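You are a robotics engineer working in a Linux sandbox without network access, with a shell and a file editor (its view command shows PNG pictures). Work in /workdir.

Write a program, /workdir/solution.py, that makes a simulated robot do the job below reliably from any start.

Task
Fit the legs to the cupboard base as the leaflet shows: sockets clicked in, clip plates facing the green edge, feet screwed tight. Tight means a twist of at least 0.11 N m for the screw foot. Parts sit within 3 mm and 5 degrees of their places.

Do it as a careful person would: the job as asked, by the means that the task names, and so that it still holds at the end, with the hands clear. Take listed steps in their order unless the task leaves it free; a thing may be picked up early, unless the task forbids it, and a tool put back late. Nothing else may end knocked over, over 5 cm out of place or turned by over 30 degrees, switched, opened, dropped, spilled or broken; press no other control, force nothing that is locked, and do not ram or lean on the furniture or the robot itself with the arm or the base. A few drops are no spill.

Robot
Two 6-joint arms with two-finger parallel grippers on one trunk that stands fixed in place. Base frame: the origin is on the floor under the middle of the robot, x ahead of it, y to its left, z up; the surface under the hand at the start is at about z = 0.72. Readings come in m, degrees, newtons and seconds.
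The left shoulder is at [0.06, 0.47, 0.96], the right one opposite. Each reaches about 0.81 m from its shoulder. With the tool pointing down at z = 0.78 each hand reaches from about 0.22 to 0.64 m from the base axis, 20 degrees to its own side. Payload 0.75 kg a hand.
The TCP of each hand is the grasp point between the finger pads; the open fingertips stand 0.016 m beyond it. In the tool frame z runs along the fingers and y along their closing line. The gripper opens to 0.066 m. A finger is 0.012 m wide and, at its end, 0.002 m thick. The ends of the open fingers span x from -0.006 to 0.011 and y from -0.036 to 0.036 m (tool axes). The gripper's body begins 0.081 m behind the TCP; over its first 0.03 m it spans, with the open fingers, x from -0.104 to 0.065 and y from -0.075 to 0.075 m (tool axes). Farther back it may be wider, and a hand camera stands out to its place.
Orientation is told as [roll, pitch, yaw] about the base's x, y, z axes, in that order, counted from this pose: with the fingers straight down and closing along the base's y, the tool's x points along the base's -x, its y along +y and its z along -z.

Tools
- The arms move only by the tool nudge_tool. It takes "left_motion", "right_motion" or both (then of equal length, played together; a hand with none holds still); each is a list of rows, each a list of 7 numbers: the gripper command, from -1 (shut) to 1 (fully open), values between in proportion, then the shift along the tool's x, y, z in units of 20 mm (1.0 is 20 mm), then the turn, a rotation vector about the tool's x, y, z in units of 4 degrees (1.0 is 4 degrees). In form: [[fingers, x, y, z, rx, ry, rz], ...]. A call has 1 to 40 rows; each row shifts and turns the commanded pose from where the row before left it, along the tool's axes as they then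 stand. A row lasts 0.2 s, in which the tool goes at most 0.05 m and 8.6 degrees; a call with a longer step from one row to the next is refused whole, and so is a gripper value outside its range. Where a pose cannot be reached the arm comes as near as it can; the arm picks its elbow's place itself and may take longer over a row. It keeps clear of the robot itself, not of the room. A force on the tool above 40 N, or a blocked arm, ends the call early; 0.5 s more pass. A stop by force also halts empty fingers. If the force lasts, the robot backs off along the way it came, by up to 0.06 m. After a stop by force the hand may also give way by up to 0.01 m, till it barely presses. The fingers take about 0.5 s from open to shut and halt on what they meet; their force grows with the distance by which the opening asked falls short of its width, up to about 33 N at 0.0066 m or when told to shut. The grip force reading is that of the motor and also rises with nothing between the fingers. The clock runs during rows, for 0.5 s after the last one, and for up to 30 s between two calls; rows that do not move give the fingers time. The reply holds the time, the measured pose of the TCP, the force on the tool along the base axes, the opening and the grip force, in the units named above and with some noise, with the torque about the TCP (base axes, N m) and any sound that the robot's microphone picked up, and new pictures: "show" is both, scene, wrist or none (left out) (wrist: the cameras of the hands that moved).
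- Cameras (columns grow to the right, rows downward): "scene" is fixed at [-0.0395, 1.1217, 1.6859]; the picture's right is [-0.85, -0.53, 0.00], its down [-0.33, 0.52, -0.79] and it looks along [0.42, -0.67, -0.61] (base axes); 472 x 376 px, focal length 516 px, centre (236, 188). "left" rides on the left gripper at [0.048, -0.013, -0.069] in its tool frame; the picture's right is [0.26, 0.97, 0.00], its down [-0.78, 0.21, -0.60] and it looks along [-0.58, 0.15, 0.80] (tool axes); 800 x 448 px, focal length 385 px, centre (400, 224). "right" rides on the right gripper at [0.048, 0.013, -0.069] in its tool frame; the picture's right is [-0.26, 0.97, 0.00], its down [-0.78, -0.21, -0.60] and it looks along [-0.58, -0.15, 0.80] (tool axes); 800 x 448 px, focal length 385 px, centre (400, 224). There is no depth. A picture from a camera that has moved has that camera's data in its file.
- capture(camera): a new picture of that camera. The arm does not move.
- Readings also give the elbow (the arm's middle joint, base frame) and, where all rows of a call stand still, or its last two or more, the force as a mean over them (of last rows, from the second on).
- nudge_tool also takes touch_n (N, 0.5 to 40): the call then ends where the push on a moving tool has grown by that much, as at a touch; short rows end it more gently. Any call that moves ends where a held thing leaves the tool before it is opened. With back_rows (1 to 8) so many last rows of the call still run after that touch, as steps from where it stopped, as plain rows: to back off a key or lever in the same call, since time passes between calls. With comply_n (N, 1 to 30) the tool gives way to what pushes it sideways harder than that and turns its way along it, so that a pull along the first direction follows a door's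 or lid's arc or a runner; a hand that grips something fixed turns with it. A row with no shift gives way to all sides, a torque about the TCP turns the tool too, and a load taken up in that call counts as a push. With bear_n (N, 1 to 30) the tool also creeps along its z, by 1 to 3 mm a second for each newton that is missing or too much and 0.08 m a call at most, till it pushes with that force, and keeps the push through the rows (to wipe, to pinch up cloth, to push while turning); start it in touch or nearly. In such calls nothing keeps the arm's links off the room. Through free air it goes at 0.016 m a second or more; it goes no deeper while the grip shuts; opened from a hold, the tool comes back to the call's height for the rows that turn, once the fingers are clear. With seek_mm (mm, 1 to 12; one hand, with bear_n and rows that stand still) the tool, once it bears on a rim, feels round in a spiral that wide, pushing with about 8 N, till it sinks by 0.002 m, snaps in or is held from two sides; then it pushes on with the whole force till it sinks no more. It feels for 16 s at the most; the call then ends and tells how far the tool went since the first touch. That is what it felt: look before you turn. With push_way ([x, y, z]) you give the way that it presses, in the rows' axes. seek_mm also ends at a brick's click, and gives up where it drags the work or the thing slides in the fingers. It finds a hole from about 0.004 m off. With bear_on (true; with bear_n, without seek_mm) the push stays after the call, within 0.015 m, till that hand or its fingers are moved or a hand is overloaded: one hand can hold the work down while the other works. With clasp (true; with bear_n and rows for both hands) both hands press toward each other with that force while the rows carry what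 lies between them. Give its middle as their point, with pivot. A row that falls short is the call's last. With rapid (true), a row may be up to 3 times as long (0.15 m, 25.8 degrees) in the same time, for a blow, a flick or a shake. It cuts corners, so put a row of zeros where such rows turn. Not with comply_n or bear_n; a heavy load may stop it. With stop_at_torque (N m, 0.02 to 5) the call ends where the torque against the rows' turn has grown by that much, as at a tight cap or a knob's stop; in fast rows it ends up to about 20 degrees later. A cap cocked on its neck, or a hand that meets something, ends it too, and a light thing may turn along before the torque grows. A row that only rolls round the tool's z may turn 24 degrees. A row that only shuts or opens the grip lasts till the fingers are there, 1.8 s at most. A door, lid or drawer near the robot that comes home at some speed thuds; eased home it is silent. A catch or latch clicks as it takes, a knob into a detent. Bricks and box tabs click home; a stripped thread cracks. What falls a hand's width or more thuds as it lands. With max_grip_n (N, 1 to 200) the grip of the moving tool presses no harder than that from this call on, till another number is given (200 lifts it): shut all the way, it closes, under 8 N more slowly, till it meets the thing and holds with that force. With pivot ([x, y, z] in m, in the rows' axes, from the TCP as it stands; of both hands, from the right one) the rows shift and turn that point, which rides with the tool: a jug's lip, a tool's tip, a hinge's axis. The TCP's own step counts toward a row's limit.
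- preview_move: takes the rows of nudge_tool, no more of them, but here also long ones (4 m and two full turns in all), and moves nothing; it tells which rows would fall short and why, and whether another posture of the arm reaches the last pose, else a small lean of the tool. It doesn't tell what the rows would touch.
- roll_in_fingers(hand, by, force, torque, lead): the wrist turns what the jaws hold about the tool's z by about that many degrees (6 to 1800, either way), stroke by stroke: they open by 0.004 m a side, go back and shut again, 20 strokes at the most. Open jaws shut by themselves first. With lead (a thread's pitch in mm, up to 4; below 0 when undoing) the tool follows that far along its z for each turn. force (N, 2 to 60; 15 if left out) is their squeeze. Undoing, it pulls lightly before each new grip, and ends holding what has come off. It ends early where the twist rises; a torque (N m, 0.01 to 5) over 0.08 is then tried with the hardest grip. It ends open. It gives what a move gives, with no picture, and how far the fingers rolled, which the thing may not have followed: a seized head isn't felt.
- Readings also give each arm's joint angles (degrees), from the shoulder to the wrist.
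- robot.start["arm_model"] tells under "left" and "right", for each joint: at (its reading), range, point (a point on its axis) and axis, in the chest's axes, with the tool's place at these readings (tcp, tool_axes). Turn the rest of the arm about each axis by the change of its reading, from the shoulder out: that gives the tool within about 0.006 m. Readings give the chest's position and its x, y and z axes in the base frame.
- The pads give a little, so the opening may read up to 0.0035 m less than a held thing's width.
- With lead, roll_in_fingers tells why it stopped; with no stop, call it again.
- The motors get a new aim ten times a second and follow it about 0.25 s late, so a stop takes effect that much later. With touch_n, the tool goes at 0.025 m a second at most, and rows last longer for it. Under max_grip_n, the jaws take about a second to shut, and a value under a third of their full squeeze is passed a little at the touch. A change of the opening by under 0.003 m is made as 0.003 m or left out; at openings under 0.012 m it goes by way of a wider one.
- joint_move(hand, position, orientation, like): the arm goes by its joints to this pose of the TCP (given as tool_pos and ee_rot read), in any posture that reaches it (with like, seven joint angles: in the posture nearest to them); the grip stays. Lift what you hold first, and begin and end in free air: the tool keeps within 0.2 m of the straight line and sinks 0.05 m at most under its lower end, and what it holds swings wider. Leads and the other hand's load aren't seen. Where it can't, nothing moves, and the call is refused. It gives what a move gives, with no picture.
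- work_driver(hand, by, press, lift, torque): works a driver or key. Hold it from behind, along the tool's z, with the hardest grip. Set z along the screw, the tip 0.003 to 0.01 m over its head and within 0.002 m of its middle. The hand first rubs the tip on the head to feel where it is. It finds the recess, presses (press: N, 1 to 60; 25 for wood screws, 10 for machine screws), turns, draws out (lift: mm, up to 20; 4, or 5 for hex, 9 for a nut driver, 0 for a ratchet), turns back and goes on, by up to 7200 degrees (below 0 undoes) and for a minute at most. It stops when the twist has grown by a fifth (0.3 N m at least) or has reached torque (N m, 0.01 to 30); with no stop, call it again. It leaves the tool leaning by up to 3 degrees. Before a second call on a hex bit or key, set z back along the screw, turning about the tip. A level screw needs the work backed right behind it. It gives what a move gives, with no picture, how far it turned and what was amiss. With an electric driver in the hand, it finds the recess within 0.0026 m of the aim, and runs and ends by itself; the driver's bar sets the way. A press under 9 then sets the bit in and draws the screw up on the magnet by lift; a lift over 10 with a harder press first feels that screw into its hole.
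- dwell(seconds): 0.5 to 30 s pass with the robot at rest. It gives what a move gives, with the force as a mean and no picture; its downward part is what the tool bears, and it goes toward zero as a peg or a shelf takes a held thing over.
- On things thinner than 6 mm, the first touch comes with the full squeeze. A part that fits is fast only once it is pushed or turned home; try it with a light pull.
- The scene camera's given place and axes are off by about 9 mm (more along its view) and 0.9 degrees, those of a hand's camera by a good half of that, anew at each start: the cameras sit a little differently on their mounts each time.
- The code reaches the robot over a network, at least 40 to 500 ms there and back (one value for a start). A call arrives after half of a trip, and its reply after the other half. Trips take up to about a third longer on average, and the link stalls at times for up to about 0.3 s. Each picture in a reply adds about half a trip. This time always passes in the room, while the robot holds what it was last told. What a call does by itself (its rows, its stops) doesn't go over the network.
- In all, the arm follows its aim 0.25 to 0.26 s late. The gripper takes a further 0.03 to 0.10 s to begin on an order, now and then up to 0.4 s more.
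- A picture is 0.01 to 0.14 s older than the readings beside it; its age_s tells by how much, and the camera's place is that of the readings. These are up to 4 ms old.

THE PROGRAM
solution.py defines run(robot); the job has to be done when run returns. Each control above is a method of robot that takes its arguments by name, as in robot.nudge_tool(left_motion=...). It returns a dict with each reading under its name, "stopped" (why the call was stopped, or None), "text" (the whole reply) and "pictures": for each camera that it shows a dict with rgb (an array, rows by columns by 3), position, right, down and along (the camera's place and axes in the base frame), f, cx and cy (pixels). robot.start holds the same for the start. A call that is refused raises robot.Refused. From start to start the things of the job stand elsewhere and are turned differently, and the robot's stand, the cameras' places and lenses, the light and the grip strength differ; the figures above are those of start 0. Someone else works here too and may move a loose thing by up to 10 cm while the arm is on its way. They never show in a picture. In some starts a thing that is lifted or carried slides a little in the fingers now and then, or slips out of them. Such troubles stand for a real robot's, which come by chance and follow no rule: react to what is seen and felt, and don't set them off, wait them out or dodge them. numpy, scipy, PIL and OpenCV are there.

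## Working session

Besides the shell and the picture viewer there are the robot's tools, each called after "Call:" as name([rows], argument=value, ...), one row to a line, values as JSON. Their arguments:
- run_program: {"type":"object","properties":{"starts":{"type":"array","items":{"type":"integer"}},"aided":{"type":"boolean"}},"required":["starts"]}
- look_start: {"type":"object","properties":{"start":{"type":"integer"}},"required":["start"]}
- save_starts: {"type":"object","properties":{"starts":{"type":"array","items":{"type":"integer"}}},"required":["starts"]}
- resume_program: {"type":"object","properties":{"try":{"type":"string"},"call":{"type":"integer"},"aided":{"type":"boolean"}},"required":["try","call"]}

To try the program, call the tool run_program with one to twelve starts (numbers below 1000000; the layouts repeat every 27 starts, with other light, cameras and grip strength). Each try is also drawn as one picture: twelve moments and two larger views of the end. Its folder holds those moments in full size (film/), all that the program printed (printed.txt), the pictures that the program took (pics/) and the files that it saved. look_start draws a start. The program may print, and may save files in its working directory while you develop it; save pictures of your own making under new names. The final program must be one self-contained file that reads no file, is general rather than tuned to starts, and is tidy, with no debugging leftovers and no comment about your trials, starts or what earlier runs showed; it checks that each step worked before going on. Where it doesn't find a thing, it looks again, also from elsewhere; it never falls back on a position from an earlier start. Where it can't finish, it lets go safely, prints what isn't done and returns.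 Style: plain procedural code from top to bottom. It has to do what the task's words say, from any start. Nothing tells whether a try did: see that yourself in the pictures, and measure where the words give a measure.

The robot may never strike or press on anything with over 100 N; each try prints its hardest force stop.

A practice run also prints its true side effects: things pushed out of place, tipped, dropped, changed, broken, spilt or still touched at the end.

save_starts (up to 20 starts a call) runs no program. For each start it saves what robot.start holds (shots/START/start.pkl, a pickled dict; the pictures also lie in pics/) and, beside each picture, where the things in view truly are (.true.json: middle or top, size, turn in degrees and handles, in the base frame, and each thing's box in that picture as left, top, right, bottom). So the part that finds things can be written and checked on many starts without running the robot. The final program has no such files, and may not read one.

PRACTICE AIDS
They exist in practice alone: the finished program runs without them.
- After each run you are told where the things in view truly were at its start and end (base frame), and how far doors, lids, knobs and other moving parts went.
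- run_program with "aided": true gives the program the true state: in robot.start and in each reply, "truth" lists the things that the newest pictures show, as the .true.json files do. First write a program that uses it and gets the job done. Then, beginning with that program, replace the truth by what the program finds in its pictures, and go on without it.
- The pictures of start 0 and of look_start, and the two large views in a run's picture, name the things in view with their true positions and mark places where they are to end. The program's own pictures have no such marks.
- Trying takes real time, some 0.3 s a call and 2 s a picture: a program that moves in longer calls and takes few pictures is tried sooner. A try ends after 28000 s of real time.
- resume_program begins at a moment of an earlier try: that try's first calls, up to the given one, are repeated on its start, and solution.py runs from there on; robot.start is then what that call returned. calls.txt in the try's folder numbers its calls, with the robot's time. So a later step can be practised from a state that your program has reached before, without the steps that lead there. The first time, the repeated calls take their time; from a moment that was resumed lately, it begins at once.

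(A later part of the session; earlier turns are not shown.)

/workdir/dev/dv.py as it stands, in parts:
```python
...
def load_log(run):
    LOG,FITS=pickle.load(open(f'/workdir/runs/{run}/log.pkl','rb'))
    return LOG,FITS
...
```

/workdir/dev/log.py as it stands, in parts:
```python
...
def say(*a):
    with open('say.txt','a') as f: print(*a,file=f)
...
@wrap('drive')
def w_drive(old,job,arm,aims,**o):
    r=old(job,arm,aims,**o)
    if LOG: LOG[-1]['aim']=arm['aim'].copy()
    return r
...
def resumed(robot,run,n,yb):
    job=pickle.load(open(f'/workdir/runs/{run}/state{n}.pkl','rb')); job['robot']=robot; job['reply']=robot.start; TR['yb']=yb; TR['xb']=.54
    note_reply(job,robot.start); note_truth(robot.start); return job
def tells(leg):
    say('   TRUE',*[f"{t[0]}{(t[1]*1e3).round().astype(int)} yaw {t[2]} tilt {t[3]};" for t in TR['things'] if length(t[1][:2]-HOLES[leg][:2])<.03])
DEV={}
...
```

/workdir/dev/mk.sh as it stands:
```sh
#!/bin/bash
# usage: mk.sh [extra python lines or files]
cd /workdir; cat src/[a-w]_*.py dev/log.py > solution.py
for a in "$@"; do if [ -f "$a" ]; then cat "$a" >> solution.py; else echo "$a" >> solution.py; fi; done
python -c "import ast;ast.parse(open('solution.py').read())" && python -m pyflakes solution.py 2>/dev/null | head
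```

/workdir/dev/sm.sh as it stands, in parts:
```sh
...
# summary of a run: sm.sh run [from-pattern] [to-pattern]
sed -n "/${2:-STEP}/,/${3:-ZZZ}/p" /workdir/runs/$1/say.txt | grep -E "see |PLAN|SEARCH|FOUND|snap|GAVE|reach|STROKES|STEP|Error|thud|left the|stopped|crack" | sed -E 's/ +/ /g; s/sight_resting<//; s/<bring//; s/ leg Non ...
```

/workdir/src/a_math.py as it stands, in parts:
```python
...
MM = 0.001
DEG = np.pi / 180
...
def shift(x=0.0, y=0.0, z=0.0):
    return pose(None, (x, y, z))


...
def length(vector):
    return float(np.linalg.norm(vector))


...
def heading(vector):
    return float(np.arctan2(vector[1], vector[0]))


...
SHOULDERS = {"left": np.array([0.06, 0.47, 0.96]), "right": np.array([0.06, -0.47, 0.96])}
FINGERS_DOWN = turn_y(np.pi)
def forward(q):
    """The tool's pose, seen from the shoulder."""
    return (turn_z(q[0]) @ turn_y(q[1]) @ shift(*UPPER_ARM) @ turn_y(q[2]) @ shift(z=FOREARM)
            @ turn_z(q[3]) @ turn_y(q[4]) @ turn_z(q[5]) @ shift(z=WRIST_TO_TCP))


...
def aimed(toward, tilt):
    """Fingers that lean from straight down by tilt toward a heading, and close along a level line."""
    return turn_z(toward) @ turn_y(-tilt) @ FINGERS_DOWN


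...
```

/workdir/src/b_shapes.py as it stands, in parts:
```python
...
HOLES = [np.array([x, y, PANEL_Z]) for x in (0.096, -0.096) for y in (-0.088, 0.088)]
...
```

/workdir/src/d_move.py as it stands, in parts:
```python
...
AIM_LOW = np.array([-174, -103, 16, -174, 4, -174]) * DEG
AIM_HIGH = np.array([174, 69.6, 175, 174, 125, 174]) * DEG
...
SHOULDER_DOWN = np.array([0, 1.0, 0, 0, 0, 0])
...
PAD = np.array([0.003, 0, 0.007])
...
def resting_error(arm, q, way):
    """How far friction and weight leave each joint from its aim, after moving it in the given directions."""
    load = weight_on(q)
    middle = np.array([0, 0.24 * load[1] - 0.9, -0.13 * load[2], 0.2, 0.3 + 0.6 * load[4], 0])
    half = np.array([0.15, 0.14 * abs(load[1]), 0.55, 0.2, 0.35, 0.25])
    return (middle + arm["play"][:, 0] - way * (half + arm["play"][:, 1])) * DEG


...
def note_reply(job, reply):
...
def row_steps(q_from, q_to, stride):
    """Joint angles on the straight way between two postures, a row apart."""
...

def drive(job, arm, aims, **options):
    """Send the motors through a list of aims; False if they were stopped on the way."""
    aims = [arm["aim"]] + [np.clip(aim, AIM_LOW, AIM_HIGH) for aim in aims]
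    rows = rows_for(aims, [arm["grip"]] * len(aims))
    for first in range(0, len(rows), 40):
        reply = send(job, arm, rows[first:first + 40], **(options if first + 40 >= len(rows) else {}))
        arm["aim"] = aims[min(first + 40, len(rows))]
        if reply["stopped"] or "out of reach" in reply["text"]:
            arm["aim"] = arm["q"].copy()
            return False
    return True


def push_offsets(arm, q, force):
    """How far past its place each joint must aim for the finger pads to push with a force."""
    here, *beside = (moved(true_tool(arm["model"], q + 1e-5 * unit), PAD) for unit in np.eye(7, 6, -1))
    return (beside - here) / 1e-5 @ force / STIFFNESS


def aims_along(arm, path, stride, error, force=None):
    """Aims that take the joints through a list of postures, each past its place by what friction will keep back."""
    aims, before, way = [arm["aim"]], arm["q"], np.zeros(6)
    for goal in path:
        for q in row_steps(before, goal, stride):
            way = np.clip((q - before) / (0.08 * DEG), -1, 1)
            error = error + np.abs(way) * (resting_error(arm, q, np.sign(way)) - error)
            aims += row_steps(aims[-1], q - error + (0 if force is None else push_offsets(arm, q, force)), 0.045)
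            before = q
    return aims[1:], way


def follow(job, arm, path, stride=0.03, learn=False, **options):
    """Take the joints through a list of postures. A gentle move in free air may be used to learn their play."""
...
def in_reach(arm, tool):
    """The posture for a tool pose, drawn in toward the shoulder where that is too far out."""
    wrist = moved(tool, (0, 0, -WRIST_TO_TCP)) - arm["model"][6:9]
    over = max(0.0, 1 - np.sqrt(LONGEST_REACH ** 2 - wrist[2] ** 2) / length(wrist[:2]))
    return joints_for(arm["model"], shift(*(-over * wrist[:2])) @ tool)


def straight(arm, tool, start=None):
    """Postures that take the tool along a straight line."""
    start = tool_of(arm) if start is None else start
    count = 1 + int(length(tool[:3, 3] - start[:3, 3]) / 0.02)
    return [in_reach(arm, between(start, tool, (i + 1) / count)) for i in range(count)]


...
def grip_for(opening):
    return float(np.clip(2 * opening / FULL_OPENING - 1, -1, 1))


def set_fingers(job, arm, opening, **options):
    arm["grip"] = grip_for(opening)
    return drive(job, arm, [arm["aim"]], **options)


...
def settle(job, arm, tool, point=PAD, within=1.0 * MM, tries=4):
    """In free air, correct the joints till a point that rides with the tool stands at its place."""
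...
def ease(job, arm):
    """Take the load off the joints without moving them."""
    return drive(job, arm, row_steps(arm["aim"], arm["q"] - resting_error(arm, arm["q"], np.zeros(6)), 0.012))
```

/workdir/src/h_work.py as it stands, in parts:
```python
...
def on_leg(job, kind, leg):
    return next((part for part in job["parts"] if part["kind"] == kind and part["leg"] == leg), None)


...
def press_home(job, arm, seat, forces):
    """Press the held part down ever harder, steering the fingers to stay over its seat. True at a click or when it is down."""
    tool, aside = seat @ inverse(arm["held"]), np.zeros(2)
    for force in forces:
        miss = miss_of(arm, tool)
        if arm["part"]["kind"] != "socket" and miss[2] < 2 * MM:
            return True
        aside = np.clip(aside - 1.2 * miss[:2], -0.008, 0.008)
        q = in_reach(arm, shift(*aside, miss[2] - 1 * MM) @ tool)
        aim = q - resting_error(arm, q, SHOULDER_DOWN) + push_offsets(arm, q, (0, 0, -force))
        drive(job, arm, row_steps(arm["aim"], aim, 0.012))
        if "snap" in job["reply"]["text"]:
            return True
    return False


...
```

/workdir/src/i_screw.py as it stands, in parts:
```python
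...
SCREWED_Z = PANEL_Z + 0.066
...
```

```bash
cd /workdir/dev && python - <<'E'
from dv import *
LOG,FITS=load_log('015_start2')
for i,l in enumerate(LOG):
    if l['hand']=='left' and l['aim'] is not None and 22<i<72:
        q=l['q']; F=np.array(l['left_wrist_force']); M=np.array(l['left_moment']); T=forward(q); p=T[:3,3]
        t0=(np.cross(p,F)+M)[2]; t5=M@T[:3,2]
        print(i+1,l['tag'][:14].ljust(14),l['n'],'q0 %.2f aim0 %.2f dq0 %.2f  tau0/K %.2f  rest %.2f'%(q[0]/DEG,l['aim'][0]/DEG,(q-l['aim'])[0]/DEG,t0/80/DEG,((q-l['aim'])[0]-t0/80)/DEG),'| dq5 %.2f tau5/K %.2f'%((q-l['aim'])[5]/DEG,t5/20/DEG),l['left_grip_width'])
E
```

```text
24 stroke<main    4 q0 -44.23 aim0 -44.39 dq0 0.16  tau0/K 0.18  rest -0.02 | dq5 -0.19 tau5/K 0.07 0.0658
25 set_fingers<st 1 q0 -44.23 aim0 -44.39 dq0 0.15  tau0/K 0.07  rest 0.08 | dq5 0.02 tau5/K 0.00 0.0483
26 stroke<main    29 q0 -44.88 aim0 -44.92 dq0 0.04  tau0/K 0.48  rest -0.44 | dq5 -0.42 tau5/K -0.11 0.0481
27 ease<stroke<ma 3 q0 -44.97 aim0 -45.00 dq0 0.04  tau0/K -0.08  rest 0.12 | dq5 0.21 tau5/K 0.02 0.0481
28 set_fingers<st 1 q0 -45.00 aim0 -45.00 dq0 0.00  tau0/K -0.05  rest 0.05 | dq5 0.16 tau5/K 0.01 0.066
29 stroke<main    29 q0 -44.36 aim0 -44.16 dq0 -0.21  tau0/K -0.24  rest 0.04 | dq5 0.21 tau5/K 0.11 0.066
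30 stroke<main    1 q0 -44.36 aim0 -44.16 dq0 -0.20  tau0/K 0.40  rest -0.60 | dq5 -0.39 tau5/K -0.11 0.066
31 settle<stroke< 1 q0 -44.37 aim0 -44.16 dq0 -0.21  tau0/K -0.11  rest -0.10 | dq5 -0.45 tau5/K 0.01 0.066
32 settle<stroke< 1 q0 -44.28 aim0 -44.04 dq0 -0.24  tau0/K 0.17  rest -0.40 | dq5 -0.61 tau5/K -0.10 0.066
33 set_fingers<st 1 q0 -44.27 aim0 -44.04 dq0 -0.23  tau0/K -0.03  rest -0.20 | dq5 -0.30 tau5/K -0.04 0.0481
34 stroke<main    30 q0 -44.95 aim0 -44.78 dq0 -0.17  tau0/K 0.37  rest -0.55 | dq5 -0.87 tau5/K -0.24 0.0481
35 ease<stroke<ma 3 q0 -45.04 aim0 -44.94 dq0 -0.10  tau0/K -0.12  rest 0.02 | dq5 -0.01 tau5/K 0.10 0.0481
36 set_fingers<st 1 q0 -45.05 aim0 -44.94 dq0 -0.11  tau0/K 0.08  rest -0.19 | dq5 -0.02 tau5/K -0.02 0.066
37 stroke<main    30 q0 -44.34 aim0 -43.98 dq0 -0.37  tau0/K 0.21  rest -0.58 | dq5 0.20 tau5/K -0.08 0.066
38 stroke<main    1 q0 -44.39 aim0 -43.98 dq0 -0.41  tau0/K -0.02  rest -0.40 | dq5 -0.28 tau5/K 0.02 0.066
39 settle<stroke< 1 q0 -44.37 aim0 -43.98 dq0 -0.40  tau0/K -0.02  rest -0.38 | dq5 -0.71 tau5/K -0.02 0.066
40 settle<stroke< 1 q0 -44.27 aim0 -43.87 dq0 -0.40  tau0/K -0.03  rest -0.37 | dq5 -0.13 tau5/K -0.07 0.066
41 set_fingers<st 1 q0 -44.21 aim0 -43.87 dq0 -0.35  tau0/K 0.07  rest -0.42 | dq5 -0.17 tau5/K 0.02 0.0481
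42 stroke<main    30 q0 -44.91 aim0 -44.63 dq0 -0.28  tau0/K -0.04  rest -0.24 | dq5 -0.78 tau5/K -0.06 0.0481
43 ease<stroke<ma 3 q0 -45.09 aim0 -44.76 dq0 -0.34  tau0/K 0.11  rest -0.44 | dq5 -0.08 tau5/K 0.06 0.0481
44 set_fingers<st 1 q0 -45.09 aim0 -44.76 dq0 -0.34  tau0/K -0.18  rest -0.16 | dq5 -0.08 tau5/K 0.04 0.066
45 stroke<main    30 q0 -44.44 aim0 -43.81 dq0 -0.63  tau0/K 0.14  rest -0.77 | dq5 -0.07 tau5/K 0.13 0.066
46 stroke<main    1 q0 -44.39 aim0 -43.81 dq0 -0.59  tau0/K -0.07  rest -0.51 | dq5 -0.76 tau5/K 0.07 0.066
47 settle<stroke< 1 q0 -44.38 aim0 -43.81 dq0 -0.57  tau0/K 0.08  rest -0.65 | dq5 -0.75 tau5/K -0.04 0.066
48 settle<stroke< 1 q0 -44.28 aim0 -43.69 dq0 -0.58  tau0/K 0.15  rest -0.73 | dq5 -0.73 tau5/K -0.03 0.066
49 set_fingers<st 1 q0 -44.26 aim0 -43.69 dq0 -0.57  tau0/K -0.19  rest -0.38 | dq5 -0.72 tau5/K -0.09 0.0481
50 stroke<main    29 q0 -44.84 aim0 -44.48 dq0 -0.36  tau0/K 0.26  rest -0.62 | dq5 -0.88 tau5/K -0.12 0.0481
51 ease<stroke<ma 2 q0 -45.01 aim0 -44.52 dq0 -0.49  tau0/K -0.17  rest -0.32 | dq5 -0.44 tau5/K -0.08 0.0481
52 set_fingers<st 1 q0 -45.00 aim0 -44.52 dq0 -0.48  tau0/K 0.60  rest -1.08 | dq5 -0.43 tau5/K 0.04 0.066
53 stroke<main    30 q0 -44.40 aim0 -43.63 dq0 -0.76  tau0/K -0.06  rest -0.71 | dq5 -0.16 tau5/K 0.02 0.066
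54 stroke<main    1 q0 -44.35 aim0 -43.63 dq0 -0.72  tau0/K -0.10  rest -0.62 | dq5 -0.60 tau5/K -0.03 0.066
55 settle<stroke< 1 q0 -44.35 aim0 -43.63 dq0 -0.72  tau0/K -0.37  rest -0.35 | dq5 -0.42 tau5/K 0.04 0.066
56 settle<stroke< 1 q0 -44.33 aim0 -43.53 dq0 -0.80  tau0/K -0.22  rest -0.58 | dq5 -0.52 tau5/K 0.06 0.066
57 set_fingers<st 1 q0 -44.27 aim0 -43.53 dq0 -0.73  tau0/K -0.02  rest -0.71 | dq5 -0.55 tau5/K -0.01 0.0481
58 stroke<main    30 q0 -45.00 aim0 -44.31 dq0 -0.69  tau0/K 0.33  rest -1.02 | dq5 -1.25 tau5/K -0.17 0.0481
59 ease<stroke<ma 3 q0 -45.13 aim0 -44.51 dq0 -0.62  tau0/K -0.00  rest -0.62 | dq5 -0.39 tau5/K 0.09 0.0481
60 set_fingers<st 1 q0 -45.14 aim0 -44.51 dq0 -0.63  tau0/K 0.01  rest -0.64 | dq5 -0.40 tau5/K 0.06 0.066
61 stroke<main    29 q0 -44.46 aim0 -43.44 dq0 -1.02  tau0/K 0.25  rest -1.27 | dq5 -0.36 tau5/K 0.10 0.066
62 stroke<main    1 q0 -44.40 aim0 -43.44 dq0 -0.95  tau0/K 0.32  rest -1.27 | dq5 -0.69 tau5/K -0.01 0.066
63 settle<stroke< 1 q0 -44.42 aim0 -43.44 dq0 -0.98  tau0/K -0.07  rest -0.90 | dq5 -0.98 tau5/K 0.11 0.066
64 settle<stroke< 1 q0 -44.37 aim0 -43.31 dq0 -1.06  tau0/K 0.01  rest -1.08 | dq5 -1.10 tau5/K -0.15 0.066
65 set_fingers<st 1 q0 -44.36 aim0 -43.31 dq0 -1.05  tau0/K -0.32  rest -0.73 | dq5 -1.08 tau5/K -0.11 0.0481
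66 stroke<main    31 q0 -44.75 aim0 -44.09 dq0 -0.66  tau0/K 0.31  rest -0.97 | dq5 -1.03 tau5/K -0.09 0.0481
67 ease<stroke<ma 3 q0 -44.94 aim0 -44.04 dq0 -0.89  tau0/K -0.49  rest -0.40 | dq5 -0.71 tau5/K 0.02 0.0481
68 set_fingers<st 1 q0 -44.95 aim0 -44.04 dq0 -0.90  tau0/K -0.06  rest -0.84 | dq5 -0.72 tau5/K 0.06 0.066
69 stroke<main    29 q0 -44.35 aim0 -43.20 dq0 -1.16  tau0/K -0.26  rest -0.89 | dq5 -0.37 tau5/K 0.02 0.066
70 stroke<main    1 q0 -44.32 aim0 -43.20 dq0 -1.12  tau0/K 0.31  rest -1.43 | dq5 -0.64 tau5/K -0.09 0.066
71 set_fingers<st 1 q0 -44.33 aim0 -43.20 dq0 -1.13  tau0/K -0.22  rest -0.92 | dq5 -0.75 tau5/K -0.01 0.0481
72 stroke<main    29 q0 -44.98 aim0 -44.09 dq0 -0.90  tau0/K 0.15  rest -1.05 | dq5 -1.89 tau5/K -0.33 0.0481
```

```bash
cd /workdir && cat > dev/x3.py <<'E'
def sync(job,arm):
    T=shift(*SHOULDERS[arm['hand']])@forward(arm['aim']); rot=Rotation.from_matrix((T@FINGERS_DOWN)[:3,:3]).as_euler('xyz',degrees=True)
    q0=arm['q'].copy(); t0=job['reply']['t']
    r=job['robot'].joint_move(hand=arm['hand'],position=T[:3,3].tolist(),orientation=rot.tolist(),like=job['reply'][arm['hand']+'_joint angles']); note_reply(job,r); say('SYNC moved',((arm['q']-q0)/DEG).round(2).tolist(),r['t']-t0)
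def main(robot):
    job=resumed(robot,'015_start2',112,.01); leg=3
    part=on_leg(job,'foot',leg); arm=job['left']; R=job['right']; hole=HOLES[leg]; toward=heading(hole-arm['model'][6:9])
    rim=np.r_[hole[:2],SCREWED_Z+.042]
    def tool(a,z=0): return shift(*rim)@shift(z=z)@aimed(toward+a*DEG,0)@shift(*-PAD)
    def probe(tag):
        home=in_reach(arm,tool(45,.06)); follow(job,arm,straight(arm,tool(45,.06))); out=[]
        for s in (1,-1):
            drive(job,arm,[home+s*2*DEG,home+s*2*DEG,home,home]); out.append((arm['q']-home)/DEG)
        say('PROBE',tag,np.mean(out,axis=0).round(2).tolist())
    def down(a):
        follow(job,arm,straight(arm,tool(a,.03))); settle(job,arm,tool(a,.03),within=2*MM,tries=2); follow(job,arm,straight(arm,tool(a)),stride=.008); settle(job,arm,tool(a),within=1.2*MM,tries=3)
    probe('first'); sync(job,arm); arm['play'][:]=0; probe('synced')
    down(45)
    for _ in range(4): set_fingers(job,arm,0); set_fingers(job,arm,.066)
    probe('grips'); down(45)
    for _ in range(4):
        set_fingers(job,arm,0); drive(job,arm,row_steps(arm['aim'],arm['q']-resting_error(arm,arm['q'],SHOULDER_DOWN)+push_offsets(arm,arm['q'],(0,0,-7)),.02)); ease(job,arm); set_fingers(job,arm,.066)
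    probe('pushes'); sync(job,arm)
    follow(job,arm,straight(arm,tool(45,.12)))
    grip=shift(*hole[:2],.832)@aimed(15*DEG,80*DEG)@shift(*-PAD); R['grip']=grip_for(.06)
    say('Q',in_reach(R,grip)/DEG,in_reach(R,grip@shift(z=-.05))/DEG)
    follow(job,R,[in_reach(R,shift(z=.1)@grip@shift(z=-.06))]); follow(job,R,straight(R,grip@shift(z=-.06))); settle(job,R,grip@shift(z=-.06),within=2*MM)
    follow(job,R,straight(R,grip),stride=.008); settle(job,R,grip,within=1.2*MM); set_fingers(job,R,0,show='both'); tells(leg)
    a=(195*DEG-toward)/DEG-360+30; say('A',a)
    rim[2]+=.003; down(a); set_fingers(job,arm,0,show='both'); tells(leg)
    def turn(b):
        aim=arm['aim'].copy(); aim[5]+=b*DEG
        drive(job,arm,row_steps(arm['aim'],aim,.02),show='wrist'); m1=job['reply']['left_moment'][2]; ts={t[0]:t for t in TR['things'] if length(t[1][:2]-hole[:2])<.03}
        drive(job,arm,[aim]*5)
        say('TURN',b,'M',m1,job['reply']['left_moment'][2],'dq5 %.2f'%((arm['q']-arm['aim'])[5]/DEG),'q5 %.1f'%(arm['q'][5]/DEG),*[f"{k} {ts[k][2]}" for k in ('foot','tube') if k in ts],'rel',(ts['foot'][2]-ts['tube'][2])%360 if 'tube' in ts and 'foot' in ts else '')
    for b in (-1,-1,-1,-2,-3,-4,-6,-8,-10,-10,6,6,6,5,5,5,4,4,4,4,4,4,4,4,4,6,6,6,6,6,8,8,8,8): turn(b)
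DEV['main']=main
E
dev/mk.sh dev/x3.py
```

```text
(no output)
```

Call:
resume_program(try="015_start2", call=374, aided=true)

```text
start 2: the program ran to its end; ended at 815 s after 2 calls; force stops 0; side effects: none; picture: runs/017_start2/film.png
truly, at the start (base frame, m): leg tube middle [0.327, 0.117, 0.762], turned 94.0 degrees; leg tube middle [0.414, 0.304, 0.78], turned -165.0 degrees; leg tube middle [0.35, 0.019, 0.762], turned 124.0 degrees; leg tube middle [0.496, 0.357, 0.78], turned -62.0 degrees; plinth clip middle [0.345, -0.067, 0.733], turned -125.0 degrees; plinth clip middle [0.381, -0.255, 0.751], turned -143.0 degrees; leg socket middle [0.65, 0.215, 0.761], turned -90.0 degrees; leg socket middle [0.65, 0.3, 0.761], turned -90.0 degrees; leg socket middle [0.565, 0.215, 0.761], turned -90.0 degrees; leg socket middle [0.565, 0.3, 0.761], turned -90.0 degrees; screw foot middle [0.65, -0.195, 0.763], turned -90.0 degrees; screw foot middle [0.65, -0.28, 0.763], turned -90.0 degrees; screw foot middle [0.565, -0.195, 0.763], turned -90.0 degrees; screw foot middle [0.565, -0.28, 0.763], turned -90.0 degrees; cupboard base panel middle [0.54, 0.01, 0.747], turned -90.0 degrees; leg kit board middle [0.54, 0.01, 0.742], turned -90.0 degrees
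truly, at the end (base frame, m): leg tube middle [0.636, -0.079, 0.803], turned 86.0 degrees; leg tube middle [0.444, 0.098, 0.804], turned -87.0 degrees; leg tube middle [0.636, 0.097, 0.804], turned -177.0 degrees; leg tube middle [0.444, -0.078, 0.804], turned -60.0 degrees; plinth clip middle [0.439, 0.099, 0.801], turned -97.0 degrees; plinth clip middle [0.438, -0.077, 0.801], turned -102.0 degrees; leg socket middle [0.636, 0.098, 0.767], turned -75.0 degrees; leg socket middle [0.444, -0.078, 0.767], turned -122.0 degrees; leg socket middle [0.444, 0.098, 0.767], turned -105.0 degrees; leg socket middle [0.636, -0.078, 0.767], turned -132.0 degrees; screw foot middle [0.444, 0.098, 0.845], turned 35.0 degrees; screw foot middle [0.65, -0.28, 0.763], turned -90.0 degrees; screw foot middle [0.565, -0.195, 0.763], turned -90.0 degrees; screw foot middle [0.565, -0.28, 0.763], turned -90.0 degrees; cupboard base panel middle [0.54, 0.01, 0.747], turned -90.0 degrees; leg kit board middle [0.54, 0.01, 0.742], turned -90.0 degrees
'q'].copy(); r=old(job,arm,rows,**o); h=arm['hand']; note_truth(r); c=chain(3)
                          ~~~^^^^^^^^^^^^^^^^^^
  File "solution.py", line 463, in send
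    note_reply(job, job["robot"].nudge_tool(**{arm["hand"] + "_motion": rows}, **options))
                    ~~~~~~~~~~~~~~~~~~~~~~~^^^^^^^^^^^^^^^^^^^^^^^^^^^^^^^^^^^^^^^^^^^^^^
           ~~~~~~~~~~~~^^
Refused: row 1 steps farther than a row can; nothing moved
```

```bash
cd /workdir; cat runs/017_start2/printed.txt; grep -E -v "^#" runs/017_start2/say.txt | cut -c1-160; grep -E "^#.*(\['|stopp|block|force)" runs/017_start2/say.txt | cut -c1-300
```

```text
'q'].copy(); r=old(job,arm,rows,**o); h=arm['hand']; note_truth(r); c=chain(3)
                          ~~~^^^^^^^^^^^^^^^^^^
  File "solution.py", line 463, in send
    note_reply(job, job["robot"].nudge_tool(**{arm["hand"] + "_motion": rows}, **options))
                    ~~~~~~~~~~~~~~~~~~~~~~~^^^^^^^^^^^^^^^^^^^^^^^^^^^^^^^^^^^^^^^^^^^^^^
           ~~~~~~~~~~~~^^
Refused: row 1 steps farther than a row can; nothing moved

Traceback (most recent call last):
  File "solution.py", line 1627, in run
    try: DEV.get('main',_run)(robot)
         ~~~~~~~~~~~~~~~~~~~~^^^^^^^
  File "solution.py", line 1646, in main
    probe('first'); sync(job,arm); arm['play'][:]=0; probe('synced')
    ~~~~~^^^^^^^^^
  File "solution.py", line 1642, in probe
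    drive(job,arm,[home+s*2*DEG,home+s*2*DEG,home,home]); out.append((arm['q']-home)/DEG)
    ~~~~~^^^^^^^^^^^^^^^^^^^^^^^^^^^^^^^^^^^^^^^^^^^^^^^
  File "solution.py", line 1572, in <lambda>
    old=globals()[name]; globals()[name]=lambda *a,**k: w(old,*a,**k)
                                                        ~^^^^^^^^^^^^
  File "solution.py", line 1584, in w_drive
    r=old(job,arm,aims,**o)
  File "solution.py", line 472, in drive
    reply = send(job, arm, rows[first:first + 40], **(options if first + 40 >= len(rows) else {}))
  File "solution.py", line 1572, in <lambda>
    old=globals()[name]; globals()[name]=lambda *a,**k: w(old,*a,**k)
                                                        ~^^^^^^^^^^^^
  File "solution.py", line 1576, in w_send
    q0=arm['q'].copy(); r=old(job,arm,rows,**o); h=arm['hand']; note_truth(r); c=chain(3)
                          ~~~^^^^^^^^^^^^^^^^^^
  File "solution.py", line 463, in send
    note_reply(job, job["robot"].nudge_tool(**{arm["hand"] + "_motion": rows}, **options))
                    ~~~~~~~~~~~~~~~~~~~~~~~^^^^^^^^^^^^^^^^^^^^^^^^^^^^^^^^^^^^^^^^^^^^^^
Refused: row 1 steps farther than a row can; nothing moved
```

```bash
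cd /workdir && python - <<'E'
p='src/d_move.py'; s=open(p).read()
s=s.replace('''def drive(job, arm, aims, **options):
    """Send the motors through a list of aims; False if they were stopped on the way."""
    aims = [arm["aim"]] + [np.clip(aim, AIM_LOW, AIM_HIGH) for aim in aims]
''','''def drive(job, arm, goals, stride=0.045, **options):
    """Send the motors through a list of aims; False if they were stopped on the way."""
    aims = [arm["aim"]]
    for goal in goals:
        aims += row_steps(aims[-1], np.clip(goal, AIM_LOW, AIM_HIGH), stride)
''')
s=s.replace('''            aims += row_steps(aims[-1], q - error + (0 if force is None else push_offsets(arm, q, force)), 0.045)
''','''            aims.append(q - error + (0 if force is None else push_offsets(arm, q, force)))
''').replace('aims, before, way = [arm["aim"]], arm["q"], np.zeros(6)','aims, before, way = [], arm["q"], np.zeros(6)').replace('return aims[1:], way','return aims, way')
s=s.replace('''drive(job, arm, row_steps(arm["aim"], arm["q"] - resting_error(arm, arm["q"], np.zeros(6)), 0.012))''','''drive(job, arm, [arm["q"] - resting_error(arm, arm["q"], np.zeros(6))], 0.012)''')
open(p,'w').write(s)
p='src/h_work.py'; s=open(p).read()
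s=s.replace('drive(job, arm, row_steps(arm["aim"], aim, 0.012))','drive(job, arm, [aim], 0.012)')
open(p,'w').write(s)
p='dev/log.py'; s=open(p).read()
s=s.replace('''def w_drive(old,job,arm,aims,**o):
    r=old(job,arm,aims,**o)''','''def w_drive(old,job,arm,aims,*a,**o):
    r=old(job,arm,aims,*a,**o)''')
open(p,'w').write(s)
E
dev/mk.sh dev/x3.py
```

```text
(no output)
```

Call:
resume_program(try="015_start2", call=374, aided=true)

```text
start 2: the program ran to its end; ended at 1015 s after 131 calls; force stops 0; side effects: unit legs tube1 is still touched; unit legs foot0 is still touched; picture: runs/018_start2/film.png
truly, at the start (base frame, m): leg tube middle [0.327, 0.117, 0.762], turned 94.0 degrees; leg tube middle [0.414, 0.304, 0.78], turned -165.0 degrees; leg tube middle [0.35, 0.019, 0.762], turned 124.0 degrees; leg tube middle [0.496, 0.357, 0.78], turned -62.0 degrees; plinth clip middle [0.345, -0.067, 0.733], turned -125.0 degrees; plinth clip middle [0.381, -0.255, 0.751], turned -143.0 degrees; leg socket middle [0.65, 0.215, 0.761], turned -90.0 degrees; leg socket middle [0.65, 0.3, 0.761], turned -90.0 degrees; leg socket middle [0.565, 0.215, 0.761], turned -90.0 degrees; leg socket middle [0.565, 0.3, 0.761], turned -90.0 degrees; screw foot middle [0.65, -0.195, 0.763], turned -90.0 degrees; screw foot middle [0.65, -0.28, 0.763], turned -90.0 degrees; screw foot middle [0.565, -0.195, 0.763], turned -90.0 degrees; screw foot middle [0.565, -0.28, 0.763], turned -90.0 degrees; cupboard base panel middle [0.54, 0.01, 0.747], turned -90.0 degrees; leg kit board middle [0.54, 0.01, 0.742], turned -90.0 degrees
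truly, at the end (base frame, m): leg tube middle [0.636, -0.079, 0.803], turned 86.0 degrees; leg tube middle [0.444, 0.095, 0.808], turned -160.0 degrees; leg tube middle [0.635, 0.097, 0.804], turned -177.0 degrees; leg tube middle [0.444, -0.079, 0.803], turned -60.0 degrees; plinth clip middle [0.438, 0.096, 0.801], turned -97.0 degrees; plinth clip middle [0.438, -0.077, 0.801], turned -102.0 degrees; leg socket middle [0.636, 0.097, 0.767], turned -74.0 degrees; leg socket middle [0.444, -0.079, 0.767], turned -122.0 degrees; leg socket middle [0.444, 0.097, 0.768], turned -107.0 degrees; leg socket middle [0.636, -0.079, 0.767], turned -132.0 degrees; screw foot middle [0.445, 0.094, 0.85], turned -43.0 degrees; screw foot middle [0.65, -0.28, 0.763], turned -90.0 degrees; cupboard base panel middle [0.54, 0.009, 0.747], turned -90.0 degrees; leg kit board middle [0.54, 0.01, 0.742], turned -90.0 degrees
```

```bash
cd /workdir; grep -E -v "^#" runs/018_start2/say.txt | cut -c1-160; grep -E "^#.*(\['|stopp|block|force)" runs/018_start2/say.txt | cut -c1-300
```

```text
PROBE first [-1.48, 1.61, -1.3, 0.73, 0.8, -1.1]
SYNC moved [1.36, -0.04, 1.18, -0.19, -0.25, 0.86] 1.0
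PROBE synced [0.03, 1.41, 0.64, 0.01, -0.2, 0.08]
PROBE grips [-0.0, 1.51, 0.32, 0.08, 0.09, 0.1]
PROBE pushes [0.11, 1.72, -0.18, 0.07, 0.31, -0.02]
SYNC moved [0.03, 0.01, 0.15, -0.07, 0.05, 0.04] 1.0
Q [  70.7   65.4   56.6 -102.2   55.4  123.9] [  75.2   58.9   68.7 -102.6   60.   129.6]
   TRUE tube[-96  88 803] yaw -87.0 tilt 0; clip[-102   89  801] yaw -95.0 tilt 0; socket[-96  88 767] yaw -105.0 tilt 0; foot[-96  88 845] yaw 35.0 tilt 0;
A -91.29732519281507
   TRUE tube[-95  88 804] yaw -87.0 tilt 0; clip[-102   89  801] yaw -95.0 tilt 0; socket[-96  88 767] yaw -105.0 tilt 0; foot[-95  88 845] yaw 35.0 tilt 0;
TURN -1 M -0.21 -0.19 dq5 1.01 q5 91.4 foot 35.0 tube -87.0 rel 122.0
TURN -1 M -0.2 -0.21 dq5 0.92 q5 90.3 foot 36.0 tube -87.0 rel 123.0
TURN -1 M -0.21 -0.19 dq5 0.82 q5 89.2 foot 37.0 tube -87.0 rel 124.0
TURN -2 M -0.22 -0.22 dq5 1.12 q5 87.5 foot 39.0 tube -87.0 rel 126.0
TURN -3 M -0.19 -0.12 dq5 0.94 q5 84.3 foot 42.0 tube -87.0 rel 129.0
TURN -4 M -0.15 -0.14 dq5 0.88 q5 80.2 foot 46.0 tube -87.0 rel 133.0
TURN -6 M -0.13 -0.11 dq5 0.64 q5 74.0 foot 52.0 tube -87.0 rel 139.0
TURN -8 M -0.05 -0.04 dq5 0.22 q5 65.6 foot 61.0 tube -87.0 rel 148.0
TURN -10 M -0.06 -0.02 dq5 0.22 q5 55.6 foot 71.0 tube -87.0 rel 158.0
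TURN -10 M -0.04 -0.08 dq5 0.33 q5 45.7 foot 81.0 tube -87.0 rel 168.0
TURN 6 M 0.04 0.07 dq5 -0.36 q5 51.0 foot 76.0 tube -87.0 rel 163.0
TURN 6 M 0.02 0.04 dq5 -0.14 q5 57.2 foot 70.0 tube -87.0 rel 157.0
TURN 6 M 0.02 0.06 dq5 -0.47 q5 62.9 foot 64.0 tube -87.0 rel 151.0
TURN 5 M 0.06 0.05 dq5 -0.41 q5 68.0 foot 58.0 tube -87.0 rel 145.0
TURN 5 M 0.1 0.08 dq5 -0.49 q5 72.9 foot 54.0 tube -87.0 rel 141.0
TURN 5 M 0.08 0.11 dq5 -0.58 q5 77.8 foot 49.0 tube -87.0 rel 136.0
TURN 4 M 0.15 0.13 dq5 -0.56 q5 81.8 foot 45.0 tube -87.0 rel 132.0
TURN 4 M 0.18 0.15 dq5 -0.90 q5 85.5 foot 41.0 tube -87.0 rel 128.0
TURN 4 M 0.22 0.25 dq5 -0.87 q5 89.5 foot 37.0 tube -87.0 rel 124.0
TURN 4 M 0.21 0.22 dq5 -1.01 q5 93.3 foot 33.0 tube -87.0 rel 120.0
TURN 4 M 0.32 0.32 dq5 -1.33 q5 97.0 foot 29.0 tube -88.0 rel 117.0
TURN 4 M 0.46 0.46 dq5 -2.07 q5 100.3 foot 26.0 tube -91.0 rel 117.0
TURN 4 M 0.51 0.48 dq5 -1.89 q5 104.5 foot 22.0 tube -95.0 rel 117.0
TURN 4 M 0.6 0.26 dq5 -1.14 q5 109.2 foot 19.0 tube -98.0 rel 117.0
TURN 4 M 0.42 0.41 dq5 -2.01 q5 112.4 foot 14.0 tube -103.0 rel 117.0
TURN 6 M 0.46 0.4 dq5 -1.90 q5 118.5 foot 8.0 tube -109.0 rel 117.0
TURN 6 M 0.46 0.44 dq5 -1.85 q5 124.5 foot 2.0 tube -115.0 rel 117.0
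TURN 6 M 0.79 0.75 dq5 -3.12 q5 129.2 foot -3.0 tube -120.0 rel 117.0
TURN 6 M 0.96 0.88 dq5 -3.72 q5 134.6 foot -8.0 tube -125.0 rel 117.0
TURN 6 M 0.97 0.89 dq5 -3.86 q5 140.5 foot -14.0 tube -130.0 rel 116.0
TURN 8 M 0.53 0.48 dq5 -2.09 q5 150.3 foot -23.0 tube -140.0 rel 117.0
TURN 8 M 0.79 0.73 dq5 -2.78 q5 157.6 foot -30.0 tube -147.0 rel 117.0
TURN 8 M 0.75 0.7 dq5 -3.03 q5 165.3 foot -38.0 tube -155.0 rel 117.0
TURN 8 M 0.82 0.82 dq5 -3.30 q5 170.7 foot -43.0 tube -160.0 rel 117.0
```

```bash
cd /workdir && sed -n '/STEP socket 1/,$p' runs/014_start4/say.txt | sed -E 's/ +/ /g; s/<put_on_leg//; s/<bring//; s/ leg None//; s/sight_resting<//' | cut -c1-175 | head -75
```

```text
STEP socket 1
 state 66
PLAN socket [96. 88.] cpu 1.5 left cost 12.8 tilt 50 from [ 25.2 289.7 760.5] relay None
#67 travel<park<travel r t167 n18 [-280.8 -383. 978.2] q [ -1 -28 131 0 78 -1] F [4 1 2] w59.8 
#68 travel<take_hold l t172 n19 [ 40.7 335.8 821.5] q [ -7 61 48 -51 86 110] F [-13 2 1] w60.5 
 see take_hold socket ok worth 0.84 87/103 moved [-0. -0.4 0.6 0. -0.4 0.4] lean 0.3 TRUE [ 25 290 761] tilt 0 yaw -90.0 err [ 0.2 -0.8 0.2]
#69 take_hold l t173 n6 [ 29.1 300.4 789. ] q [-11 62 52 -52 80 112] F [4 0 0] w60.5 
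#70 take_hold l t175 n3 [ 28.1 292.4 782.8] q [-12 63 52 -52 78 112] F [-7 3 3] w60.5 
#71 settle<take_hold l t176 n1 [ 27.3 291.9 782.9] q [-12 63 52 -52 78 112] F [-10 2 2] w60.5 
#72 settle<take_hold l t176 n1 [ 25.7 292.7 779.2] q [-12 64 51 -52 79 112] F [-12 2 3] w60.5 
#73 set_fingers<take_hold l t178 n1 [ 25.9 292.7 779.2] q [-12 64 51 -52 79 112] F [-11 1 3] w38.1 
#74 carry_to l t180 n6 [ 21.5 294.5 783. ] q [-11 63 53 -52 79 111] F [ 28 -10 -19] w38.1 low [ 19.3 291.5 744. ] 
#75 travel<hover_over l t181 n24 [ 7.3 297.2 797.4] q [-11 62 51 -52 85 103] F [-6 0 0] w38.1 low [ -0.1 294.9 759. ] stopped in row 5 (left hand): the arm was blocked; the co
#76 travel<hover_over<set_down l t189 n33 [-35.7 3.8 821.4] q [-56 59 51 40 31 -56] F [ 2 -3 2] w38.1 low [-33. 2.4 782.3] ['stops so far: 1']
 see sight_held<hover_over<set_down socket ok worth 0.67 159/227 moved [ 0.7 0.6 -0.7 1.8 -1.9 -0. ] lean 2.8 TRUE [-33 3 803] tilt 3 yaw -13.0 err [ 0.9 -0.2 -0.4]
#77 carry_to<set_down<set_aside l t190 n4 [-33.5 3.6 798.4] q [-56 62 51 40 28 -57] F [-6 9 4] w38.1 low [-30.6 2.4 758.4] ['stops so far: 1']
#78 carry_to<set_down<set_aside l t192 n2 [-33.2 3.1 796. ] q [-56 62 51 41 27 -59] F [-5 7 3] w38.1 low [-30.2 1.6 756. ] ['stops so far: 1']
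#79 ease<draw_back<let_go l t192 n2 [-33.7 3.5 796. ] q [-56 62 51 40 27 -58] F [ 7 -10 0] w38.1 low [-30.9 2. 756.1] ['stops so far: 1']
#80 set_fingers<draw_back<let_go l t194 n1 [-33.8 3.2 796.2] q [-56 62 51 40 27 -58] F [ 1 -2 1] w60.1 ['stops so far: 1']
#81 draw_back<let_go<set_down l t196 n7 [-73.7 30.6 834.7] q [-57 48 71 49 24 -69] F [ 6 -9 -3] w60.1 ['stops so far: 1']
 see let_go<set_down socket ok worth 0.85 138/162 moved [ 0. -0.1 -0.2 -0.2 0. -0.1] lean 0.3 TRUE [-31 2 777] tilt 0 yaw -13.0 err [ 0.2 -0.3 -0.2]
PLAN socket [96. 88.] cpu 1.3 left cost 11.1 tilt 50 from [-30.8 1.7 776.8] relay None
#82 travel<take_hold l t199 n2 [-74.7 30.9 832.6] q [-58 49 70 53 27 -72] F [-4 9 2] w60.1 ['stops so far: 1']
 see take_hold socket ok worth 0.82 127/154 moved [ 0.4 -0.1 0.3 0. 0. -1.1] lean 0.3 TRUE [-31 2 777] tilt 0 yaw -13.0 err [ 0.6 -0.4 0. ]
#83 take_hold l t200 n6 [-41.9 11.9 801.9] q [-56 59 56 44 28 -60] F [-6 10 3] w60.1 ['stops so far: 1']
#84 take_hold l t202 n3 [-34.5 6.6 794.3] q [-56 62 51 42 29 -58] F [-6 10 2] w60.1 ['stops so far: 1']
#85 settle<take_hold l t203 n1 [-33.7 5.1 795.4] q [-56 62 51 43 28 -58] F [-2 6 3] w60.1 ['stops so far: 1']
#86 settle<take_hold l t203 n1 [-33.7 3.1 796.6] q [-56 62 51 43 28 -59] F [-2 4 3] w60.1 ['stops so far: 1']
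#87 set_fingers<take_hold l t204 n1 [-33.9 2.3 797.4] q [-56 62 51 44 28 -60] F [ 0 -2 2] w38.1 ['stops so far: 1']
#88 carry_to l t206 n6 [-35.1 5.2 829.8] q [-56 58 52 40 30 -55] F [ 6 -11 -4] w38.1 low [-32.4 4.1 788.4] ['stops so far: 1']
#89 travel<hover_over l t209 n9 [ 92.2 94. 821.1] q [-38 64 43 -4 25 2] F [-2 2 2] w38.1 low [ 94.5 92.6 779.7] ['stops so far: 1']
 see sight_held<hover_over socket ok worth 0.71 180/253 moved [ 0.4 -0.2 1. -0.2 -0.3 -0.1] lean 0.9 TRUE [ 94 92 802] tilt 1 yaw -22.0 err [ 1.1 -0. -0.3]
#90 carry_to l t210 n4 [ 92.8 92.8 799.2] q [-38 66 41 -4 24 2] F [-10 9 2] w38.1 low [ 95.5 91. 758.5] ['stops so far: 1']
#91 settle l t211 n1 [ 92.6 90.7 799.2] q [-38 66 41 -4 23 2] F [-11 8 4] w38.1 low [ 95.4 88.4 758.5] ['stops so far: 1']
#92 settle l t212 n1 [ 92.6 89.4 800. ] q [-38 67 41 -5 23 3] F [ 3 -3 -3] w38.1 low [ 95.3 86.7 759.4] ['stops so far: 1']
#93 settle l t213 n1 [ 95. 91.4 802.1] q [-38 66 41 -4 23 2] F [12 -9 -5] w38.1 low [ 98.1 88.9 761.4] ['stops so far: 1']
#94 settle l t214 n1 [ 90.5 91.7 797.2] q [-38 66 42 -5 23 3] F [10 -7 -4] w38.1 low [ 92.9 89.4 756.5] ['stops so far: 1']
#95 carry_to l t215 n4 [ 96.4 88.1 796.7] q [-38 68 40 -5 21 3] F [-8 6 6] w38.1 low [100. 84.9 756.2] ['stops so far: 1']
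#96 carry_to l t216 n4 [ 93.3 91.5 810.3] q [-38 65 42 -4 24 1] F [ 3 -2 -4] w38.1 low [ 95.8 88.9 769.7] ['stops so far: 1']
 see sight_held socket ok worth 0.71 179/253 moved [ 0.2 -0.3 0.1 0.1 0.1 -0. ] lean 0.6 TRUE [ 95 89 790] tilt 0 yaw -21.0 err [ 1.2 -0.4 0.8]
#97 carry_to l t218 n2 [ 92.3 91.1 799. ] q [-38 66 42 -5 23 2] F [-6 5 1] w38.1 low [ 94.9 88.7 758.2] ['stops so far: 1']
#98 settle l t219 n1 [ 93.2 90. 800.4] q [-38 66 42 -5 22 3] F [-4 3 -2] w38.1 low [ 96.1 87.1 759.6] ['stops so far: 1']
#99 settle l t219 n1 [ 93.4 90.6 801.4] q [-38 66 42 -5 23 2] F [ 0 0 -5] w38.1 low [ 96.1 87.8 760.6] ['stops so far: 1']
#100 carry_to l t221 n5 [ 96.1 87.4 796.8] q [-38 67 41 -5 21 3] F [-10 8 7] w38.1 low [ 99.8 84.2 756.2] ['stops so far: 1']
#101 carry_to l t223 n4 [ 95. 89.8 812.4] q [-38 65 41 -5 23 2] F [ 12 -10 -4] w38.1 low [ 97.9 86.9 771.7] ['stops so far: 1']
 see sight_held socket ok worth 0.70 178/254 moved [ 0.3 -0.3 0.1 0.1 0. 0.1] lean 0.5 TRUE [ 97 88 792] tilt 1 yaw -22.0 err [ 1.2 -1.2 0.8]
#102 carry_to l t224 n2 [ 94.7 90.9 800.7] q [-38 66 41 -5 23 3] F [-10 8 2] w38.1 low [ 97.5 88.2 759.7] ['stops so far: 1']
#103 carry_to l t225 n4 [ 98.4 88.3 797.3] q [-38 68 40 -5 21 3] F [-10 7 6] w38.1 low [102. 85. 756.5] ['stops so far: 1']
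#104 carry_to l t227 n4 [ 96.7 91.6 812.1] q [-38 65 41 -4 23 2] F [13 -9 -4] w38.1 low [ 99.8 88.9 771.2] ['stops so far: 1']
 see sight_held socket ok worth 0.73 184/253 moved [ 0.3 -0.3 0.2 0. 0.1 0. ] lean 0.2 TRUE [ 98 90 792] tilt 0 yaw -22.0 err [ 2. -1.4 0.4]
#105 carry_to l t228 n3 [ 92.8 89.8 804.6] q [-38 65 43 -5 22 3] F [ 14 -10 -4] w38.1 low [ 96. 86.9 763.6] ['stops so far: 1']
#106 settle l t229 n1 [ 92.6 89.3 804.3] q [-38 65 43 -6 21 3] F [ 11 -10 -3] w38.1 low [ 95.8 86.1 763.3] ['stops so far: 1']
#107 settle l t230 n1 [ 89.3 91. 798.6] q [-39 65 44 -5 22 3] F [ 2 -1 2] w38.1 low [ 91.9 88.3 757.5] ['stops so far: 1']
#108 settle l t231 n1 [ 91.8 90.3 801.3] q [-38 66 43 -5 21 3] F [-10 8 3] w38.1 low [ 94.8 87.4 760.2] ['stops so far: 1']
#109 carry_to l t232 n5 [ 93.5 89. 794.8] q [-38 67 43 -5 20 3] F [-10 8 8] w38.1 low [ 96.9 85.7 753.8] ['stops so far: 1']
#110 carry_to l t234 n4 [ 92.9 90.6 811.8] q [-38 65 43 -4 22 3] F [11 -9 -5] w37.8 low [ 96.1 87.9 770.7] ['stops so far: 1']
 see sight_held socket ok worth 0.72 181/251 moved [-0.3 0.1 0.2 1.5 2.1 0. ] lean 2.5 TRUE [ 94 90 791] tilt 2 yaw -23.0 err [ 1.6 -2. 0.9]
#111 carry_to l t235 n2 [ 93.8 92.5 804.9] q [-38 64 47 -5 16 4] F [ 13 -10 -5] w37.8 low [ 97.3 89.6 763.9] ['stops so far: 1']
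#112 settle l t236 n1 [ 93.7 92.8 802.1] q [-38 64 48 -7 16 6] F [ 3 -2 2] w37.8 low [ 97.1 89.7 761.2] ['stops so far: 1']
#113 settle l t237 n1 [ 91.9 94.1 797.4] q [-38 64 48 -6 16 4] F [-10 8 3] w37.8 low [ 94.8 91.1 756.4] ['stops so far: 1']
#114 settle l t238 n1 [ 92.3 92.2 801.6] q [-38 64 47 -6 17 5] F [-8 5 1] w37.8 low [ 95.1 89.3 760.6] ['stops so far: 1']
#115 settle l t238 n1 [ 92.7 92.5 801.1] q [-38 64 47 -7 16 6] F [ 8 -6 -1] w37.8 low [ 95.7 89.4 760.1] ['stops so far: 1']
#116 carry_to l t240 n5 [ 95.5 90.8 797.8] q [-38 65 47 -6 14 4] F [-9 6 8] w37.8 low [ 99.5 87.2 756.9] ['stops so far: 1']
#117 carry_to l t242 n4 [ 92.6 92.9 808.8] q [-38 63 48 -6 16 4] F [11 -8 -5] w37.8 low [ 95.9 89.9 767.9] ['stops so far: 1']
 see sight_held socket ok worth 0.68 171/253 moved [ 0.3 -0.3 0.1 0.1 0.2 -0.1] lean 0.1 TRUE [ 94 92 788] tilt 0 yaw -23.0 err [ 2. -2.4 1. ]
#118 carry_to l t243 n2 [ 93.3 89.6 802.4] q [-38 65 47 -5 16 4] F [-11 9 3] w37.8 low [ 96.7 86.2 761.3] ['stops so far: 1']
#119 settle l t244 n1 [ 92.9 89.2 801.6] q [-39 65 47 -5 16 3] F [-6 5 2] w37.8 low [ 96.4 86. 760.5] ['stops so far: 1']
#120 carry_to l t245 n5 [ 95.9 86.4 797.5] q [-38 66 45 -7 15 5] F [-11 8 8] w37.8 low [ 99.7 82.5 756.6] ['stops so far: 1']
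#121 carry_to l t247 n4 [ 92.6 90.3 808.9] q [-38 64 47 -5 17 3] F [ 9 -7 -5] w37.8 low [ 95.5 87. 767.8] ['stops so far: 1']
 see sight_held socket ok worth 0.70 177/253 moved [ 0.2 -0.2 0. 0.1 0.1 0. ] lean 0.6 TRUE [ 93 89 788] tilt 1 yaw -22.0 err [ 2.9 -2.1 0.9]
#122 carry_to l t248 n2 [ 95.4 91.8 800.8] q [-38 65 46 -6 17 4] F [-10 8 2] w37.8 low [ 98.4 88.6 759.7] ['stops so far: 1']
#123 carry_to l t249 n4 [ 99.7 89.2 798.2] q [-38 66 45 -6 15 4] F [-10 8 7] w37.8 low [103.6 85.5 757.1] ['stops so far: 1']
#124 carry_to l t251 n4 [ 96.3 91.2 809.2] q [-38 64 46 -6 17 4] F [10 -7 -5] w37.8 low [ 99.7 87.9 768. ] ['stops so far: 1']
 see sight_held socket ok worth 0.67 170/253 moved [ 0.1 -0.1 0.1 0.1 0.1 0. ] lean 0.1 TRUE [ 97 90 788] tilt 0 yaw -23.0 err [ 2.7 -2.2 1.1]
#125 carry_to l t252 n2 [ 96. 92.7 805.3] q [-38 64 47 -8 15 7] F [12 -9 -4] w37.8 low [ 99.5 89.1 764.1] ['stops so far: 1']
```

```bash
cd /workdir && grep -l "seek_mm" runs/*/solution.py dev/*.py; grep -h -i -E "seek|felt|spiral" runs/00*/say.txt runs/010*/say.txt runs/00*/printed.txt 2>/dev/null | cut -c1-420 | head -12
```

```text
runs/008_start0/solution.py
runs/008_start2/solution.py
runs/008_start3/solution.py
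runs/008_start5/solution.py
dev/e1.py
27 press l t81.6 n5 [-93.8  86.1 782.7] F [-2.3, 1.3, 1.7] M [-0.28, -0.07, -0.02] w 0.0386 32.5 {'push_way': [0.2612635863455241, -0.004327217418396018, 0.9652577964664616], 'bear_n': 25, 'seek_mm': 4} stopped in row 5 (left hand): it sank and bears again, or is held from two sides; the commanded pose is now the measured one ['the left tool went since the first touch: [0.0004, -0.0002, -0.0083]', 'heard: snap', 'sto
43 press l t119.3 n5 [-88.7  82.  836. ] F [-3.9, 4.2, 3.0] M [-0.19, -0.15, 0.01] w 0.0308 32.8 {'push_way': [0.2594047144209525, 0.004789873988931291, 0.9657568282147191], 'bear_n': 25, 'seek_mm': 4} stopped in row 5 (left hand): it sank and bears again, or is held from two sides; the commanded pose is now the measured one ['the left tool went since the first touch: [0.0029, -0.0028, -0.0233]', 'stopped in row 5 (l
71 press r t190.8 n5 [-90.9  92.4 876.6] F [-1.9, -4.1, 8.3] M [-0.1, 0.07, 0.0] w 0.0458 28.9 {'push_way': [0.6368173085834377, 0.04957902086039857, 0.7694190250956047], 'bear_n': 6, 'seek_mm': 4}  ['the right tool went since the first touch: [-0.0013, 0.0015, -0.0041]']
28 press l t90.6 n5 [-98.   83.3 788.8] F [2.3, -5.0, 8.1] M [-0.09, -0.11, 0.07] w 0.0383 30.4 {'push_way': [0.42223316016948054, -0.003942110590139275, 0.9064786915407274], 'bear_n': 25, 'seek_mm': 5}  ['the left tool went since the first touch: [-0.0012, 0.0002, -0.0055]']
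52 press l t143.0 n5 [-90.1  84.1 837.1] F [-2.3, 1.6, 0.6] M [-0.02, -0.13, 0.01] w 0.0278 29.6 {'push_way': [0.42201333421898374, -0.004279548178078552, 0.9065795228267446], 'bear_n': 25, 'seek_mm': 5} stopped in row 5 (left hand): it sank and bears again, or is held from two sides; the commanded pose is now the measured one ['the left tool went since the first touch: [0.0027, -0.0002, -0.026]', 'stopped in row 5 (
78 press r t195.9 n5 [-90.1  90.1 896.1] F [-5.2, -8.1, -1.9] M [0.08, -0.11, 0.02] w 0.0473 29.4 {'push_way': [0.5118392871171864, 0.02575887450949263, 0.8586949543041317], 'bear_n': 6, 'seek_mm': 4} stopped in row 5 (right hand): it sank and bears again, or is held from two sides; the commanded pose is now the measured one ['the right tool went since the first touch: [-0.0004, -0.0017, -0.0008]', 'heard: snap', 'st
23 press l t84.5 n5 [-92.7  83.7 787.7] F [4.7, -7.2, 7.6] M [0.15, 0.23, 0.05] w 0.038 31.6 {'push_way': [0.42259675131238955, 0.00389043861334338, 0.9063094671620783], 'bear_n': 25, 'seek_mm': 4}  ['the left tool went since the first touch: [0.002, -0.0016, -0.0065]']
48 press l t136.7 n5 [-80.4  74.7 858.1] F [-0.7, 1.2, 2.1] M [-0.2, -0.03, -0.04] w 0.0299 33.1 {'push_way': [0.4190601512353726, -0.002020931207712965, 0.9079562244313544], 'bear_n': 25, 'seek_mm': 4} stopped in row 5 (left hand): it sank and bears again, or is held from two sides; the commanded pose is now the measured one ['the left tool went since the first touch: [0.0048, -0.0065, -0.0016]', 'heard: snap', 'sto
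76 press r t201.5 n5 [-93.3  99.  836.4] F [-0.8, -0.5, 1.9] M [-0.1, 0.03, -0.02] w 0.0462 32.7 {'push_way': [0.34537688615061757, -0.0016585733869447933, 0.9384626021569661], 'bear_n': 6, 'seek_mm': 4}  ['stops so far: 1, the hardest at 69 N']
```

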